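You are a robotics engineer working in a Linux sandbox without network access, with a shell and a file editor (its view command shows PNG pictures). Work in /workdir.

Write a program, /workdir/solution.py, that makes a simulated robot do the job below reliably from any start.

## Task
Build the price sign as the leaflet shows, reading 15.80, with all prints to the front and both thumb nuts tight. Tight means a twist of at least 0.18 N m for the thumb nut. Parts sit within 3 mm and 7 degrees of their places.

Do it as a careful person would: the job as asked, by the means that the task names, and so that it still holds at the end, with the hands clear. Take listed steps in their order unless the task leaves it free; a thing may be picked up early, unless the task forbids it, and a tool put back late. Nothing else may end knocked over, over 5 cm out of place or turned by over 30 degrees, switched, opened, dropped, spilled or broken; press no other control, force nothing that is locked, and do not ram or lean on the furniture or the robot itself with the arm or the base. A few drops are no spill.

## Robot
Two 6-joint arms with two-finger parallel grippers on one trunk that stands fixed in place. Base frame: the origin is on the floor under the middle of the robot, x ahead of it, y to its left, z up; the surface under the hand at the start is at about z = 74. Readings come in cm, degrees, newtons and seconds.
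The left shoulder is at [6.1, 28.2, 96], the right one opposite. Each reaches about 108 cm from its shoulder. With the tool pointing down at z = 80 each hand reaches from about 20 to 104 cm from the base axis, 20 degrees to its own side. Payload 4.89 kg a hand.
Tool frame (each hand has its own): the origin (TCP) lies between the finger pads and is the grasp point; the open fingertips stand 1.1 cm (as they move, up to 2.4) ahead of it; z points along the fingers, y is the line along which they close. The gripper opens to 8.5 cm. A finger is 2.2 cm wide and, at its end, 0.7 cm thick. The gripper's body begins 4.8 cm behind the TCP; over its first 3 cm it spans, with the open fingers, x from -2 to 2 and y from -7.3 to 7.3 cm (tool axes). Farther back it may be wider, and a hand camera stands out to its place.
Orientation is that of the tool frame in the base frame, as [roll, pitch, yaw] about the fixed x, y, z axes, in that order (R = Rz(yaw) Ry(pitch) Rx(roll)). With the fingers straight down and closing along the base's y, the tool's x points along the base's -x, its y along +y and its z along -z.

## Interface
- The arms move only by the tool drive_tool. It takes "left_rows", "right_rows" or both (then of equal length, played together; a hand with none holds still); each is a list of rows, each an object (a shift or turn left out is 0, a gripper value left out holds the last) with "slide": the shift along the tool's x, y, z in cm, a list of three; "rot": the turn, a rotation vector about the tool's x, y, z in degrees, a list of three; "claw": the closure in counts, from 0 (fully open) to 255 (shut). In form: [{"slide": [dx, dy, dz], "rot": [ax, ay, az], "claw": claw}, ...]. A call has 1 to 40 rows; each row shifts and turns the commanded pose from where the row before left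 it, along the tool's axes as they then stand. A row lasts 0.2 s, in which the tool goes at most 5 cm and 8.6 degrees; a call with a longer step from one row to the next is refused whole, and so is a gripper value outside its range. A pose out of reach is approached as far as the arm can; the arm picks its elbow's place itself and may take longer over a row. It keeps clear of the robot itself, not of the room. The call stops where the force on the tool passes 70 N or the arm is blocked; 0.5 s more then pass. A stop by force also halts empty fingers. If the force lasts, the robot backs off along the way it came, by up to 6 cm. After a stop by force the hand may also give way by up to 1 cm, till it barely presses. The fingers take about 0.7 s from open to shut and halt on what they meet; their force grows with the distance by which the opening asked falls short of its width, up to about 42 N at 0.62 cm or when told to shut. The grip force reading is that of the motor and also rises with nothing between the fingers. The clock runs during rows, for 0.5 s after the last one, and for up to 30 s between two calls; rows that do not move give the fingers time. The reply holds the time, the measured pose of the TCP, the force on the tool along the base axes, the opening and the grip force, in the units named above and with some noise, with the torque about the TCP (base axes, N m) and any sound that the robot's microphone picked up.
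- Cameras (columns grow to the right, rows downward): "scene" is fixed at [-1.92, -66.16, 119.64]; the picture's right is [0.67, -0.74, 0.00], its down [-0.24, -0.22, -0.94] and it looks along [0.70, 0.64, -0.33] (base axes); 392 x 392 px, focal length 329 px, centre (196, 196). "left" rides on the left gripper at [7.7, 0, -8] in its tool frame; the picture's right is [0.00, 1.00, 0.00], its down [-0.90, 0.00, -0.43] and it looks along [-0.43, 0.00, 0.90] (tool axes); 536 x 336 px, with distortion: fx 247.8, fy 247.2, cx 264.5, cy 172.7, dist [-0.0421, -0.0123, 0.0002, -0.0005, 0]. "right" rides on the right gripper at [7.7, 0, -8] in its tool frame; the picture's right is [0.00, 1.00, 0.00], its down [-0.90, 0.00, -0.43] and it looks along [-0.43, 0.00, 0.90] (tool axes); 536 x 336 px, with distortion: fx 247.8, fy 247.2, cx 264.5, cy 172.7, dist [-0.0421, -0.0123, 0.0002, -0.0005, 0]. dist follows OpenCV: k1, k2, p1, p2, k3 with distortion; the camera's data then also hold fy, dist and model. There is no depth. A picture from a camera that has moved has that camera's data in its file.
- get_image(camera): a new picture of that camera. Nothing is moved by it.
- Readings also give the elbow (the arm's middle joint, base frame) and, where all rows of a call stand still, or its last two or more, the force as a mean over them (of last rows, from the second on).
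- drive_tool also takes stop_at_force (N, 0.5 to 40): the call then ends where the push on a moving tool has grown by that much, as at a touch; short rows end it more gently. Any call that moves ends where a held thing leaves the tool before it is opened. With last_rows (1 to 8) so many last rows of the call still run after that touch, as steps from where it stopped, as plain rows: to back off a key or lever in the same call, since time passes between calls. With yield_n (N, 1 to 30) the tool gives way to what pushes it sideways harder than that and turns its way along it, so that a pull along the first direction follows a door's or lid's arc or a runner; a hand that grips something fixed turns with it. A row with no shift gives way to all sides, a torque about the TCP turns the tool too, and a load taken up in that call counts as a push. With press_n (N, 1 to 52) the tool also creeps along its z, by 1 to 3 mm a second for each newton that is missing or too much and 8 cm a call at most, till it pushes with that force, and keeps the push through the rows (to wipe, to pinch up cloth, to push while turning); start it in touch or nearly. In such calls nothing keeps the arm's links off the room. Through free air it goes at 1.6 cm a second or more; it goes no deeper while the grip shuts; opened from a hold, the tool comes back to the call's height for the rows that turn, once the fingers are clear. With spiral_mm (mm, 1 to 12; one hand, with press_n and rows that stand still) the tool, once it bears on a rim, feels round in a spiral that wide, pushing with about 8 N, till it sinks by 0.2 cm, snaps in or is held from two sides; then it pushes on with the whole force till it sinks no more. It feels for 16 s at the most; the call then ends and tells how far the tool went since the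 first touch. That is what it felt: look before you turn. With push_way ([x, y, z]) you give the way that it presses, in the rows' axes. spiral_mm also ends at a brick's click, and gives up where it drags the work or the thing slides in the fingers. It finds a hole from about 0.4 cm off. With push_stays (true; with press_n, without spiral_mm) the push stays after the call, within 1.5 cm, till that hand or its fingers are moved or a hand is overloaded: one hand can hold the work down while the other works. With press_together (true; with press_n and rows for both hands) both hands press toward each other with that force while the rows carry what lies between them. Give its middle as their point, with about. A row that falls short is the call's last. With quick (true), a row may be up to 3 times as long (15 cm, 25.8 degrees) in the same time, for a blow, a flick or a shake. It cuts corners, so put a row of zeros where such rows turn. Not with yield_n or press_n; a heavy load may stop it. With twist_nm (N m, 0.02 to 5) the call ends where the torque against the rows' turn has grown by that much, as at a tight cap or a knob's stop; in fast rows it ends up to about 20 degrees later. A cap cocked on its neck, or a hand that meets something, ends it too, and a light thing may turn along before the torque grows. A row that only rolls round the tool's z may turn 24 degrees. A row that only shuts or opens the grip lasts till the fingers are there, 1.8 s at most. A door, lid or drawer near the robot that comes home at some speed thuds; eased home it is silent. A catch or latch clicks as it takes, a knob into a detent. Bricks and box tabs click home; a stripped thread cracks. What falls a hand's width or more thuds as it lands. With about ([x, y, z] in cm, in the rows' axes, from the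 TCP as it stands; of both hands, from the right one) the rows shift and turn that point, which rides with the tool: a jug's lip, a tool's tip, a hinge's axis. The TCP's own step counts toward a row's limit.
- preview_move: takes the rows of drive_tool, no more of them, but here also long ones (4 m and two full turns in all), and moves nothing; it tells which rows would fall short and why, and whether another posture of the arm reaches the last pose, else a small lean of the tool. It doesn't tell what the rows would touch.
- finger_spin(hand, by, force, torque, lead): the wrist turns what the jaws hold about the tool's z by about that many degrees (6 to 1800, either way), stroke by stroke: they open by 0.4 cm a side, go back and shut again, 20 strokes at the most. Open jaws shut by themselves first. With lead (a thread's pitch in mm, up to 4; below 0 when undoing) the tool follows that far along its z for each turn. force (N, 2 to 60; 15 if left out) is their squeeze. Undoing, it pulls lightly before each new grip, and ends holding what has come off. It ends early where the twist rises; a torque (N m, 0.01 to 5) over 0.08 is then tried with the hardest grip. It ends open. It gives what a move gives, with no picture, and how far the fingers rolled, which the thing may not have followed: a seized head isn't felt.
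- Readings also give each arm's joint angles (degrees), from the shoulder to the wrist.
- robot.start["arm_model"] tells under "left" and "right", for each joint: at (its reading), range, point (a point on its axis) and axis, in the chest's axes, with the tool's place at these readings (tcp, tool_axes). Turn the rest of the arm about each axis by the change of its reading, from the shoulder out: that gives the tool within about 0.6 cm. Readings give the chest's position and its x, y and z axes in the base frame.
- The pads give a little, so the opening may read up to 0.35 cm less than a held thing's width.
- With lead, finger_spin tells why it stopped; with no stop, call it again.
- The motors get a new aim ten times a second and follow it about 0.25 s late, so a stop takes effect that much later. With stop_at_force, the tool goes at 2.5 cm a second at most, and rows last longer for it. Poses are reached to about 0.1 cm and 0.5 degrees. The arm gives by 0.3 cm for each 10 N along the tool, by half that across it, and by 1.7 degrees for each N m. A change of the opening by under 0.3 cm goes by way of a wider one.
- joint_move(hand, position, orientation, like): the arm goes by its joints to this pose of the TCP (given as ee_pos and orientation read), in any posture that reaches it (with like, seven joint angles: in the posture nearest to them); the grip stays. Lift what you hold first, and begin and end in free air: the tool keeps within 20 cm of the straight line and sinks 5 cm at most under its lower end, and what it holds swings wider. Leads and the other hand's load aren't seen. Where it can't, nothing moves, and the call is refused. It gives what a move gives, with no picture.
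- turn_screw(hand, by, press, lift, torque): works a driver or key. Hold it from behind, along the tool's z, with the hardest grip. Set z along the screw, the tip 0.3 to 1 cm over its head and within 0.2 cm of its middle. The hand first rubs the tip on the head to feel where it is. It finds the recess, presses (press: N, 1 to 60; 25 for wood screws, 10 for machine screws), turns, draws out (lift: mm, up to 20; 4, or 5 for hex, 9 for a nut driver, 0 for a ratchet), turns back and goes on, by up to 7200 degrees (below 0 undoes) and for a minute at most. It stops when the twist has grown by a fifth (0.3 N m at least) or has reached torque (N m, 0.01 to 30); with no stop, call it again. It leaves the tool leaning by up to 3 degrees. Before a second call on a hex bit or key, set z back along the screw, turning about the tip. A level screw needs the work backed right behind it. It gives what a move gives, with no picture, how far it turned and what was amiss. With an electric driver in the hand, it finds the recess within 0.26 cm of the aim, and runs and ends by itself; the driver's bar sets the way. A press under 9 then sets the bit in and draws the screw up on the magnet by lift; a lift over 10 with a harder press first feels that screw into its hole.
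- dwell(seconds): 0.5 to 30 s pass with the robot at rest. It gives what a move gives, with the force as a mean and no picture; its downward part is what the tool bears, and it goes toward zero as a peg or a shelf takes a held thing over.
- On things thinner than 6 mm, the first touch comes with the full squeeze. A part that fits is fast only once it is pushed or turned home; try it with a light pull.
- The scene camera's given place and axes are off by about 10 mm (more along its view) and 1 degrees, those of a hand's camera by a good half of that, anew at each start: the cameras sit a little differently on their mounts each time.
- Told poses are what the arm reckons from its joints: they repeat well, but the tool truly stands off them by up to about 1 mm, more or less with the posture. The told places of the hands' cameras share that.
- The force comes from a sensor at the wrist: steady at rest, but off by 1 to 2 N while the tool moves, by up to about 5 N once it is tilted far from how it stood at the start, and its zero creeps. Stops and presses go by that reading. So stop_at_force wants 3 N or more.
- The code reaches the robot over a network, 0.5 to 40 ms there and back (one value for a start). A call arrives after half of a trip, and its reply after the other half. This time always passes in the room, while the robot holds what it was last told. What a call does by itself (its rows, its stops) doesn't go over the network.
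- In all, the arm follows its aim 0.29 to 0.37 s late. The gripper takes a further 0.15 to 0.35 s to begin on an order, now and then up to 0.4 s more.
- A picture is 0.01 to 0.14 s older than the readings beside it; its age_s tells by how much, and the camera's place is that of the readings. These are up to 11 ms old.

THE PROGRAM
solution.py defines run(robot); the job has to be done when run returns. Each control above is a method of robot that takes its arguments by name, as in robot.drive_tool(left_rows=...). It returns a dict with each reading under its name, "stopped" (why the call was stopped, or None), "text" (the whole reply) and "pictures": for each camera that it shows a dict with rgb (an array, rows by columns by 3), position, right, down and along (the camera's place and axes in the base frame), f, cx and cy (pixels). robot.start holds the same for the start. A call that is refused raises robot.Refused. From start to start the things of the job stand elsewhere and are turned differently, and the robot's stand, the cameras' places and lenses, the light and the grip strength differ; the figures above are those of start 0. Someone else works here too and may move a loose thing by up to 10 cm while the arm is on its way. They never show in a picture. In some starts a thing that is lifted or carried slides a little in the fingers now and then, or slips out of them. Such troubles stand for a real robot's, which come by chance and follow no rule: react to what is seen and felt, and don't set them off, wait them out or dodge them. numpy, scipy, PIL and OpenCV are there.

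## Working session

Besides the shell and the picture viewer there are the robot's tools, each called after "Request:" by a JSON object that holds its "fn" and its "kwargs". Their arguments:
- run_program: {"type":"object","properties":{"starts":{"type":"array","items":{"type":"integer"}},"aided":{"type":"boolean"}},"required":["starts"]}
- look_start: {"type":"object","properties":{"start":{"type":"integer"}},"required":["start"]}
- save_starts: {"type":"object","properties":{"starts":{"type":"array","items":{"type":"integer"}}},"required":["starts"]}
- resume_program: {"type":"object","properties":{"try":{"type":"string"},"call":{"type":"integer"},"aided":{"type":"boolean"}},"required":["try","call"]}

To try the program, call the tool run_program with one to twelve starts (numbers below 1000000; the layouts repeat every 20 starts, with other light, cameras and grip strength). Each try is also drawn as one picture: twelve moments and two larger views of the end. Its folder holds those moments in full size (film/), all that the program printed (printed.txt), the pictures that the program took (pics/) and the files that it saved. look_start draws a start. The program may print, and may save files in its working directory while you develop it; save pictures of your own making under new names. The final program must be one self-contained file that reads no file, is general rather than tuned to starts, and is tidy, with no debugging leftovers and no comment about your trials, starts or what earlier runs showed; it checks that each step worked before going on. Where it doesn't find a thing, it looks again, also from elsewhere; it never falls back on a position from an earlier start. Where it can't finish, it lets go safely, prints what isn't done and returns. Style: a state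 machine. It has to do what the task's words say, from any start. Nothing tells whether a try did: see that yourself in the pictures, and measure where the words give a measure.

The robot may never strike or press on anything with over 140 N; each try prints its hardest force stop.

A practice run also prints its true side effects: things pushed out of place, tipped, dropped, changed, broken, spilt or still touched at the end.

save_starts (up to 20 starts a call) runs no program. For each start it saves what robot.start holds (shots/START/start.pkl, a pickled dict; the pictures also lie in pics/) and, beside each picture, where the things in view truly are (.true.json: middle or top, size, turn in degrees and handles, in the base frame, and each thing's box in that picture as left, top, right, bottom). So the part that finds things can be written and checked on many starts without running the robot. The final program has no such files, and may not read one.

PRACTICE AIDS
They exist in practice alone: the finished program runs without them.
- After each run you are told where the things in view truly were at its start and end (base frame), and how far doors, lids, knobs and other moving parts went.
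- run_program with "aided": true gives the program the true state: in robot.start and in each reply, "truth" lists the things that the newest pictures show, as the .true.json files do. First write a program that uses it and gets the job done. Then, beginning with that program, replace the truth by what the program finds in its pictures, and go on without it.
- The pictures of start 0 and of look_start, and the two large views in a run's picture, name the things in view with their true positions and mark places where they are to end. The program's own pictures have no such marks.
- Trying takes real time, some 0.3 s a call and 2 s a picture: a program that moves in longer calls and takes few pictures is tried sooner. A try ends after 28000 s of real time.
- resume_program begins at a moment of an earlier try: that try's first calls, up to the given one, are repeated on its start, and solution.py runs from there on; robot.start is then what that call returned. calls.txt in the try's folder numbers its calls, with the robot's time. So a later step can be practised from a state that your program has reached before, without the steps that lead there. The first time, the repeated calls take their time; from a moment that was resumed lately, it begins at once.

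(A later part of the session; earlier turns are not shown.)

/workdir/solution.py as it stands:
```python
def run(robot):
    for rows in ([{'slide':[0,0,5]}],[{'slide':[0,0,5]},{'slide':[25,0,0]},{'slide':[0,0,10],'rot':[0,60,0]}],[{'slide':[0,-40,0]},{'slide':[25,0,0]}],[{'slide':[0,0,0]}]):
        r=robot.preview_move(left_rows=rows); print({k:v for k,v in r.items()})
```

```bash
cd /workdir; ls; ls src tools; wc -l src/*.py; cat build.sh; cat drops.py
```

```text
build.sh
drops.py
lib0.py
pics
runs
shots
solution.py
src
start0
tools
v
x1.py
src:
a_geom.py
b_vision.py
c_fit.py
d_parts.py
e_arm.py
f_map.py
g_scene.py
h_stray.py
k_pinch.py
m_job.py
n_rescue.py
p_end.py
z_dev.py

tools:
calls.py
dev.py
lint.py
mont.py
samples.py
sub.py
summ.py
t1.py
t10.py
t11.py
t12.py
t13.py
t14.py
t15.py
t16.py
t17.py
t18.py
t19.py
t2.py
t20.py
t21.py
t22.py
t23.py
t24.py
t25.py
t26.py
t27.py
t28.py
t29.py
t3.py
t30.py
t31.py
t32.py
t33.py
t34.py
t35.py
t36.py
t37.py
t38.py
t39.py
t4.py
t40.py
t5.py
t6.py
t7.py
t8.py
t9.py
truth.py
    77 src/a_geom.py
   179 src/b_vision.py
   198 src/c_fit.py
   101 src/d_parts.py
   348 src/e_arm.py
   123 src/f_map.py
   277 src/g_scene.py
   212 src/h_stray.py
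   124 src/k_pinch.py
   543 src/m_job.py
   166 src/n_rescue.py
    18 src/p_end.py
   150 src/z_dev.py
  2516 total
#!/bin/bash
# build.sh [resume-state] [stop-expression] [extra file]
cd /workdir
{ cat src/[a-w]_*.py; cat src/z_dev.py; [ -n "$3" ] && cat $3
echo "RESUME = '$1'"; echo "STOP = lambda job: ${2:-False}"; echo "DUMP = ('choose', 'carry', 'insert', 'recover', 'verify', 'tighten', 'put_back', 'search', 'inventory', 'grasp', 'rescue', 'examine', 'set_down', 'hand_over', 'nudge')"; } > solution.py
python tools/lint.py solution.py; python -c "import ast;ast.parse(open('solution.py').read())"


_Job = Job
DROP_KINDS = ('tile', 'post', 'nut', 'bar', 'rail')


class Job(_Job):
    """emulated slips"""
    def carry(self):
        if not hasattr(self, 'rng'):
            self.rng, self.dropped = np.random.default_rng(int(abs(self.robot.start['right_ee_pos'][0] * 100))), set()
        first = self.step not in self.dropped
        self.dropped.add(self.step)
        if not first or self.part.kind not in DROP_KINDS or self.rng.random() > (0.5 if self.part.kind == 'tile' else 0.7):
            return _Job.carry(self)
        arm = self.arm
        path = arm.route(self.over(self.seat(self.grip.seat_yaw), self.how.hover), self.obstacles(arm))
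        if path is None:
            raise Trouble('no way')
        rows = []
        k = int(self.rng.integers(1, max(2, len(path) - 2)))
        for T in path[:k + 3][:39]:
            step = frame_step(inv(arm.aim) @ T)
            rows.append({'slide': step[:3].tolist(), 'rot': np.degrees(step[3:]).tolist()})
            arm.aim = T
        rows[min(k, len(rows) - 1)]['claw'] = int((8.53 - self.how.width - 1.5) / 0.0334)
        arm.read(self.robot.drive_tool(**{f'{arm.side}_rows': rows})); arm.aim = arm.pose
        print('DROP', self.robot.calls, self.part.name); note('DROP', self.part.name)
        return 'recover'
```

```bash
cd /workdir; cat src/a_geom.py src/e_arm.py
```

```text
from functools import cached_property
from itertools import product

import numpy as np
import cv2
from scipy.spatial.transform import Rotation


# ---------------------------------------------------------------- frames (cm, degrees)

def frame(pos=(0, 0, 0), rot=None):
    T = np.eye(4)
    T[:3, 3] = pos
    if rot is not None:
        T[:3, :3] = rot
    return T


def shift(x=0.0, y=0.0, z=0.0):
    return frame((x, y, z))


def turn(axis, deg):
    return frame(rot=Rotation.from_euler(axis, deg, degrees=True).as_matrix())


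def planar(x, y, z, yaw):
    return shift(x, y, z) @ turn('z', yaw)


def inv(T):
    R = T[:3, :3].T
    return frame(-R @ T[:3, 3], R)


def apply(T, points):
    return np.asarray(points, float) @ T[:3, :3].T + T[:3, 3]


def step_frame(v):
    """The frame for a six-vector: shift, then rotation vector in radians."""
    return frame(v[:3], Rotation.from_rotvec(v[3:]).as_matrix())


def step_frames(steps):
    frames = np.tile(np.eye(4), (len(steps), 1, 1))
    frames[:, :3, 3], frames[:, :3, :3] = steps[:, :3], Rotation.from_rotvec(steps[:, 3:]).as_matrix()
    return frames


def frame_step(T):
    return np.r_[T[:3, 3], Rotation.from_matrix(T[:3, :3]).as_rotvec()]


def yaw_of(T):
    return float(np.degrees(np.arctan2(T[1, 0], T[0, 0])))


def tilt_of(T):
    return float(np.degrees(np.arccos(np.clip(T[2, 2], -1, 1))))


def wrap(deg, period=360.0):
    return (deg + period / 2) % period - period / 2


def gap(A, B):
    """Distance and angle between two frames."""
    v = frame_step(inv(A) @ B)
    return float(np.linalg.norm(v[:3])), float(np.degrees(np.linalg.norm(v[3:])))


def spread(x, y, z, rx, ry, rz):
    return np.r_[x, y, z, np.radians([rx, ry, rz])]


DOWN = frame(rot=np.diag([-1.0, 1.0, -1.0]))


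# ---------------------------------------------------------------- arms

ROOM = 1.5
SAG = 2.0
FELL_SHORT = 'it fell short'


class Trouble(Exception):
    """A step did not go as planned."""


def say(*words):
    print(*words, flush=True)


class Chain:
    """The joints of one arm."""

    def __init__(self, model, chest):
        self.used = [k for k, axis in enumerate(model['axis']) if any(axis)]
        self.rest, self.range = (np.array(model[key], float)[self.used] for key in ('at', 'range'))
        self.points = apply(chest, np.array(model['point'])[self.used])
        self.axes = np.array(model['axis'], float)[self.used] @ chest[:3, :3].T
        self.axes /= np.linalg.norm(self.axes, axis=1, keepdims=True)
        self.tool = chest @ frame(model['tcp'], Rotation.from_matrix(np.array(model['tool_axes']).T).as_matrix())
        self.range[:, 0] += 3
        self.range[:, 1] -= 3
        self.range[2, 0] += 9

    def forward(self, joints):
        turns = Rotation.from_rotvec(self.axes * np.radians(joints - self.rest)[:, None]).as_matrix()
        R, t = np.eye(3), np.zeros(3)
        points, axes = np.empty((6, 3)), np.empty((6, 3))
        for k in range(6):
            points[k], axes[k] = R @ self.points[k] + t, R @ self.axes[k]
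            R = R @ turns[k]
            t = points[k] - R @ self.points[k]
        return frame(t, R) @ self.tool, points, axes

    def solve(self, goal, joints):
        """The joints next to the given ones that reach the goal, and their places; None if there are none."""
        for _ in range(25):
            T, points, axes = self.forward(joints)
            error = np.r_[goal[:3, 3] - T[:3, 3], 20 * cv2.Rodrigues(goal[:3, :3] @ T[:3, :3].T)[0].ravel()]
            if np.abs(error).max() < 0.05:
                inside = (joints > self.range[:, 0]).all() and (joints < self.range[:, 1]).all()
                return (joints, points) if inside else None
            J = np.r_[np.cross(axes, T[:3, 3] - points).T, 20 * axes.T]
            step = np.degrees(np.linalg.solve(J.T @ J + 0.5 * np.eye(6), J.T @ error))
            joints = joints + step * min(1.0, 25 / np.abs(step).max())
        return None


def hand_balls(opening):
    """The hand, its camera and its wrist as balls (x, y, z, radius) in the tool frame."""
    tip, y = finger_tip(opening), opening / 2
    half = [(x, y + 0.35, tip - z, 0.38) for x in (-0.75, 0.75) for z in (0.38, 1.2, 2.1, 3.0)]
    half += [(0, y + 0.6, tip - z, 0.85) for z in (1.6, 2.8)]
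    half += [(x, y + 1.1, tip - 4.4, 1.1) for x in (-1, 1)]
    half += [(0, min(y + 2.8, 5.8), tip - 5.8, 1.6), (0, 5.2, -7.8, 2.0), (0, 2.8, -6.9, 2.0)]
    balls = half + [(x, -y, z, r) for x, y, z, r in half]
    balls += [(0, 0, -z, 4.1) for z in (11.7, 14.5, 17.5, 20.5)]
    return np.array(balls + [(0, 0, -6.9, 2.0), (8.1, 0, -9.0, 2.4), (5, 0, -11, 1.6)])


def bounds(solids):
    """The lowest and the highest corner of a box round the solids."""
    signs = np.array([(x, y, z) for x in (-1, 1) for y in (-1, 1) for z in (-1, 1)])
    corners = np.vstack([apply(s.pose, signs * s.half) for s in solids])
    return corners.min(0), corners.max(0)


def body_balls(body, sag=0.0):
    """A body as small balls, lengthened downward by sag."""
    low, high = bounds(body.solids)
    low[2] -= sag
    grid = np.meshgrid(*(np.linspace(a + 0.15, b - 0.15, max(2, int((b - a) / 1.2) + 1)) for a, b in zip(low, high)))
    points = apply(body.pose, np.stack(grid, -1).reshape(-1, 3))
    return np.c_[points, np.full(len(points), 0.15)]


class Obstacles:
    """Boxes to keep clear of, and the table."""

    def __init__(self, bodies, floor):
        boxes = [(b.pose @ b.solids[0].pose, *bounds([s.moved(inv(b.solids[0].pose)) for s in b.solids])) for b in bodies]
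        frames = np.array([inv(T @ frame((low + high) / 2)) for T, low, high in boxes]).reshape(-1, 4, 4)
        self.turns, self.shifts = frames[:, :3, :3].transpose(0, 2, 1), frames[:, None, :3, 3]
        self.halves = np.array([(high - low) / 2 for _, low, high in boxes]).reshape(-1, 1, 3)
        self.floor = floor

    def distances(self, points):
        outside = np.abs(points.reshape(-1, 3) @ self.turns + self.shifts) - self.halves
        distance = np.linalg.norm(np.maximum(outside, 0), axis=2) + np.minimum(outside.max(2), 0)
        return distance.min(0, initial=99.0).reshape(points.shape[:-1])

    def clearance(self, balls):
        return (self.distances(balls[:, :3]) - balls[:, 3]).min()

    def clearances(self, poses, balls):
        """The least distance of the balls from the boxes and the floor, for each of the poses."""
        points = balls[:, :3] @ poses[:, :3, :3].transpose(0, 2, 1) + poses[:, None, :3, 3]
        return (np.minimum(self.distances(points), points[..., 2] - self.floor) - balls[:, 3]).min(1)

    def height(self, balls, cruise):
        return (balls[:, 2] - balls[:, 3]).min() - max(self.floor, TABLE_HEIGHT + cruise)


def pieces(bodies):
    """Each solid of the bodies as a body of its own."""
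    return [Body([s], body.pose) for body in bodies for s in body.solids]


def between(A, B, count):
    """count poses from A to B, without A."""
    spin = Rotation.from_matrix(A[:3, :3].T @ B[:3, :3]).as_rotvec()
    return [frame(A[:3, 3] + (B[:3, 3] - A[:3, 3]) * k / count,
                  A[:3, :3] @ Rotation.from_rotvec(spin * k / count).as_matrix()) for k in range(1, count + 1)]


def line(A, B, stride=3.5, swing=8.0):
    distance, angle = gap(A, B)
    return between(A, B, max(1, int(np.ceil(max(distance / stride, angle / swing) - 1e-6))))


def heading(T):
    """The turn of a hand about the vertical; 0 has its camera toward the robot."""
    return float(np.degrees(np.arctan2(-T[0, 1], T[1, 1])))


def sweep(A, B, about):
    """Poses from A to B on a straight line, turning by the given angle about the vertical."""
    lean = frame(rot=(turn('z', -about) @ B)[:3, :3], pos=B[:3, 3])
    distance, angle = gap(A, lean)
    count = max(1, int(np.ceil(max(distance / 3.5, (angle + abs(about)) / 8.0))))
    return [frame(T[:3, 3], turn('z', about * (k + 1) / count)[:3, :3] @ T[:3, :3])
            for k, T in enumerate(between(A, lean, count))]


class Arm:
    """One arm with its hand and camera."""

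    def __init__(self, robot, side):
        self.robot, self.side = robot, side
        start = robot.start
        self.chain = Chain(start['arm_model'][side], frame(start['chest position'], np.array(start['chest axes']).T))
        self.read(start)
        self.aim = self.pose
        self.load, self.held_width = None, 0.0
        picture = robot.get_image(camera=side)['pictures'][side]
        axes = Rotation.from_matrix(np.column_stack([picture[k] for k in ('right', 'down', 'along')])).as_matrix()
        self.camera = Camera(picture, inv(self.pose) @ frame(picture['position'], axes))

    def read(self, reply):
        def value(name):
            return np.array(reply[f'{self.side}_{name}'], float)

        self.pose = frame(value('ee_pos'), Rotation.from_euler('xyz', value('orientation'), degrees=True).as_matrix())
        self.opening, self.squeeze = float(value('opening')), float(value('gripper_force'))
        self.force, self.torque = value('ft_force'), value('torque')
        self.joints = value('joint angles')[self.chain.used]
        self.stopped, self.text = reply['stopped'], reply['text']

    def look(self):
        rgb = self.robot.get_image(camera=self.side)['pictures'][self.side]['rgb']
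        masks = finger_solids(self.opening)
        if self.load is not None:
            masks += [Solid('unknown', self.load.pose @ s.pose, s.half + 0.1, s.is_round) for s in self.load.solids]
        return View(self.camera, rgb, self.pose, masks)

    def drive(self, rows, **options):
        self.read(self.robot.drive_tool(**{f'{self.side}_rows': rows}, **options))
        if self.stopped:
            self.aim = self.pose
        if self.lost_load:
            raise Trouble('the part slipped out of the fingers')

    @property
    def lost_load(self):
        return self.load is not None and self.opening < self.held_width / 2

    def follow(self, path, **options):
        """Go through the poses, one a row. False if something stopped the arm."""
        for first in range(0, len(path), 40):
            rows = []
            for T in path[first:first + 40]:
                step = frame_step(inv(self.aim) @ T)
                rows.append({'slide': step[:3].tolist(), 'rot': np.degrees(step[3:]).tolist()})
                self.aim = T
            self.drive(rows, **options)
            if self.stopped:
                return False
            distance, angle = gap(self.aim, self.pose)
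            if distance > 1.0 or angle > 3.0:
                self.aim, self.stopped = self.pose, FELL_SHORT
                return False
        return True

    def slide(self, goal, stride=3.5, **options):
        return self.follow(line(self.aim, goal, stride), **options)

    def feel(self, goal, force=6.0, stride=0.1):
        """Creep to the goal. False if the hand met something on the way."""
        return self.slide(goal, stride, stop_at_force=force)

    def rise(self, height, stride=1.5):
        """Go straight up, also from a touch."""
        self.insist(self.slide(shift(z=height) @ self.aim, stride, stop_at_force=30))

    def settle(self, goal, point=(0, 0, 0), within=0.03):
        """Work against the joints' friction till the point (tool frame) is at its goal, seen from above."""
        for attempt in range(8):
            miss = apply(goal, point) - apply(self.pose, point)
            spin = Rotation.from_matrix(goal[:3, :3] @ self.pose[:3, :3].T).as_rotvec()
            square = np.degrees(np.abs(spin)).max() < 0.25 + 0.03 * attempt
            if square and np.hypot(*miss[:2]) < within * (1 + 0.1 * attempt) and abs(miss[2]) < 0.12:
                break
            gain = 1.0 if np.linalg.norm(miss) > 0.15 else 0.7
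            centre = frame(apply(self.aim, point))
            nudge = step_frame(np.r_[gain * miss, (0.0 if square else gain) * spin])
            self.insist(self.slide(centre @ nudge @ inv(centre) @ self.aim, 1.0))

    def open(self, width, wait=0):
        self.drive([{'claw': int(np.clip(round((8.53 - width) / 0.0334), 0, 255))}] + [{}] * wait)

    def shut(self):
        self.drive([{'claw': 255}])

    def balls(self, T, joint_places, opening=None, load=None):
        balls = hand_balls(self.opening if opening is None else opening)
        if load is not None:
            balls = np.vstack([balls, load])
        elbow, wrist, cross = joint_places[2:5]
        links = [(*(wrist + (elbow - wrist) * k / 5), 5.0 if k < 5 else 7.5) for k in range(6)]
        links += [(*p, 4.8) for p in (cross, (cross + wrist) / 2, apply(T, (0, 0, -24.2)))]
        return np.vstack([np.c_[apply(T, balls[:, :3]), balls[:, 3]], links])

    def reach(self, goal):
        """The joints and their places at the goal; None if it is out of reach."""
        joints = self.joints.copy()
        bearing = np.degrees(np.arctan2(*(goal[:2, 3] - self.chain.points[0, :2])[::-1]))
        pan = bearing * self.chain.axes[0, 2]
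        roll = wrap(pan - heading(goal) * self.chain.axes[0, 2])
        joints[[0, 1, 2, 3, 4, 5]] = pan, 15, 90, 105, 90, np.clip(roll, -150, 150)
        for extra in (0, -360, 360):
            found = self.chain.solve(goal, joints + [0, 0, 0, 0, 0, extra])
            if found is not None or abs(roll) < 130:
                break
        return found

    def room(self, path, obstacles, joints, enough=-99.0, opening=None, cruise=0.0):
        """The least clearance along the path, and the joints at its end; (-99, None) if it can't be followed."""
        load = None if self.load is None else body_balls(self.load, SAG)
        least = 99.0
        for T in path:
            found = self.chain.solve(T, joints)
            if found is None and gap(T, self.aim)[0] < 4:
                found = self.joints, self.chain.forward(self.joints)[1]
            if found is None:
                return -99.0, None
            joints = found[0]
            balls = self.balls(T, found[1], opening, load)
            least = min(least, obstacles.clearance(balls), obstacles.height(balls, cruise) + 1.0)
            if least < enough:
                break
        return least, joints

    def route(self, goal, obstacles):
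        """A path to the goal: up, across (round things, if need be) and down. None if there is none."""
        there = self.reach(goal)
        if there is None:
            return None
        start = self.aim
        about = wrap(heading(goal) - heading(start))
        wanted = ((there[0][0] - self.joints[0]) - (there[0][5] - self.joints[5])) * self.chain.axes[0, 2]
        about += 360 * round((wanted - about) / 360)
        first = min(ROOM, self.room([start], obstacles, self.joints)[0] - 0.15)
        last = min(ROOM, self.room([goal], obstacles, there[0])[0] - 0.15)
        if last < 0:
            return None
        span = goal[:2, 3] - start[:2, 3]
        aside = np.array([-span[1], span[0]]) / max(np.linalg.norm(span), 1e-6)
        lowest = min(start[2, 3], goal[2, 3])
        cruise = 0 if np.linalg.norm(span) < 2 else 9 if self.load is None else 2.5
        options = [(rise, cap, bow) for rise in (0, 3, 6, 9, 12, 16, 20, 25, 31) for cap in (99, 9, 3)
                   for bow in (0, -7, 7, -14, 14) if cap == 99 or cap < rise]
        for rise, cap, bow in sorted(options, key=lambda o: o[0] + 1.5 * abs(o[2]) + 6 * (o[1] < 99)):
            high, over = (shift(z=np.clip(lowest + rise - T[2, 3], 0, cap)) @ T for T in (start, goal))
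            across = sweep(high, over, about)
            if bow or cap < 99:
                half = (len(across) + 1) // 2
                middle = shift(*(aside * bow), max(0, lowest + rise - across[half - 1][2, 3])) @ across[half - 1]
                part = about * half / len(across)
                across = sweep(high, middle, part) + sweep(middle, over, about - part)
            legs = [(line(start, high), first, 0), (across, ROOM, cruise), (line(over, goal), last, 0)]
            joints, path, previous = self.joints, [], start
            for leg, enough, height in legs:
                fine = [T for A, B in zip([previous] + leg, leg) for T in line(A, B, 1.8, 8.5)]
                least, joints = self.room(fine, obstacles, joints, enough, cruise=height)
                if joints is None or least < enough:
                    break
                if max(gap(previous, leg[-1])) > 1e-3:
                    path += leg + [leg[-1]]
                previous = leg[-1]
            else:
                return path or [goal]
        return None

    def posture(self, goal):
        """The joints for a pose in which the tool may point any way; None if there are none."""
        pan = np.degrees(np.arctan2(*(goal[:2, 3] - self.chain.points[0, :2])[::-1])) * self.chain.axes[0, 2]
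        tries = (self.chain.solve(goal, np.array([pan, 15, 95, bend, 90, roll]))
                 for bend in (110, 30, 190) for roll in (0, -90, 90, -160, 160))
        return next((found[0] for found in tries if found is not None and abs(found[0][4] - 90) < 55), None)

    def swing(self, goal, obstacles):
        """A path to the goal on which all joints turn evenly; None if it isn't free."""
        here, there = self.chain.solve(self.aim, self.joints), self.posture(goal)
        if here is None or there is None:
            return None
        count = int(np.abs(there - here[0]).sum() / 8) + 1
        poses = [self.chain.forward(here[0] + (there - here[0]) * k / count)[0] for k in range(1, count)] + [goal]
        path = [T for A, B in zip([self.aim] + poses, poses) for T in line(A, B)]
        enough = min(ROOM, self.room([self.aim], obstacles, self.joints)[0] - 0.15)
        return path if self.room(path, obstacles, self.joints, enough)[0] >= enough else None

    def back_off(self, distance):
        self.insist(self.slide(self.aim @ shift(z=-distance), 1.0, stop_at_force=30))

    def travel(self, goal, obstacles):
        level = max(tilt_of(T @ DOWN) for T in (self.aim, goal)) > 78
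        path = None if level else self.route(goal, obstacles)
        path = path or self.swing(goal, obstacles)
        if path is None:
            raise Trouble(f'the {self.side} arm has no free way to {np.round(goal[:3, 3], 1)}')
        self.insist(self.follow(path))

    def insist(self, arrived):
        if not arrived:
            raise Trouble(f'the {self.side} arm was stopped: {self.stopped}')

    def facing(self, target, yaw, distance, lean=0.0, above=8.0):
        """The tool pose from which the camera sees the target at that distance, a little above the picture's middle."""
        R = turn('z', yaw) @ turn('y', lean) @ DOWN
        ray = np.array([0, -np.sin(np.radians(above)), np.cos(np.radians(above))])
        return frame(np.asarray(target) - apply(R @ self.camera.mount, ray * distance), R[:3, :3])
```

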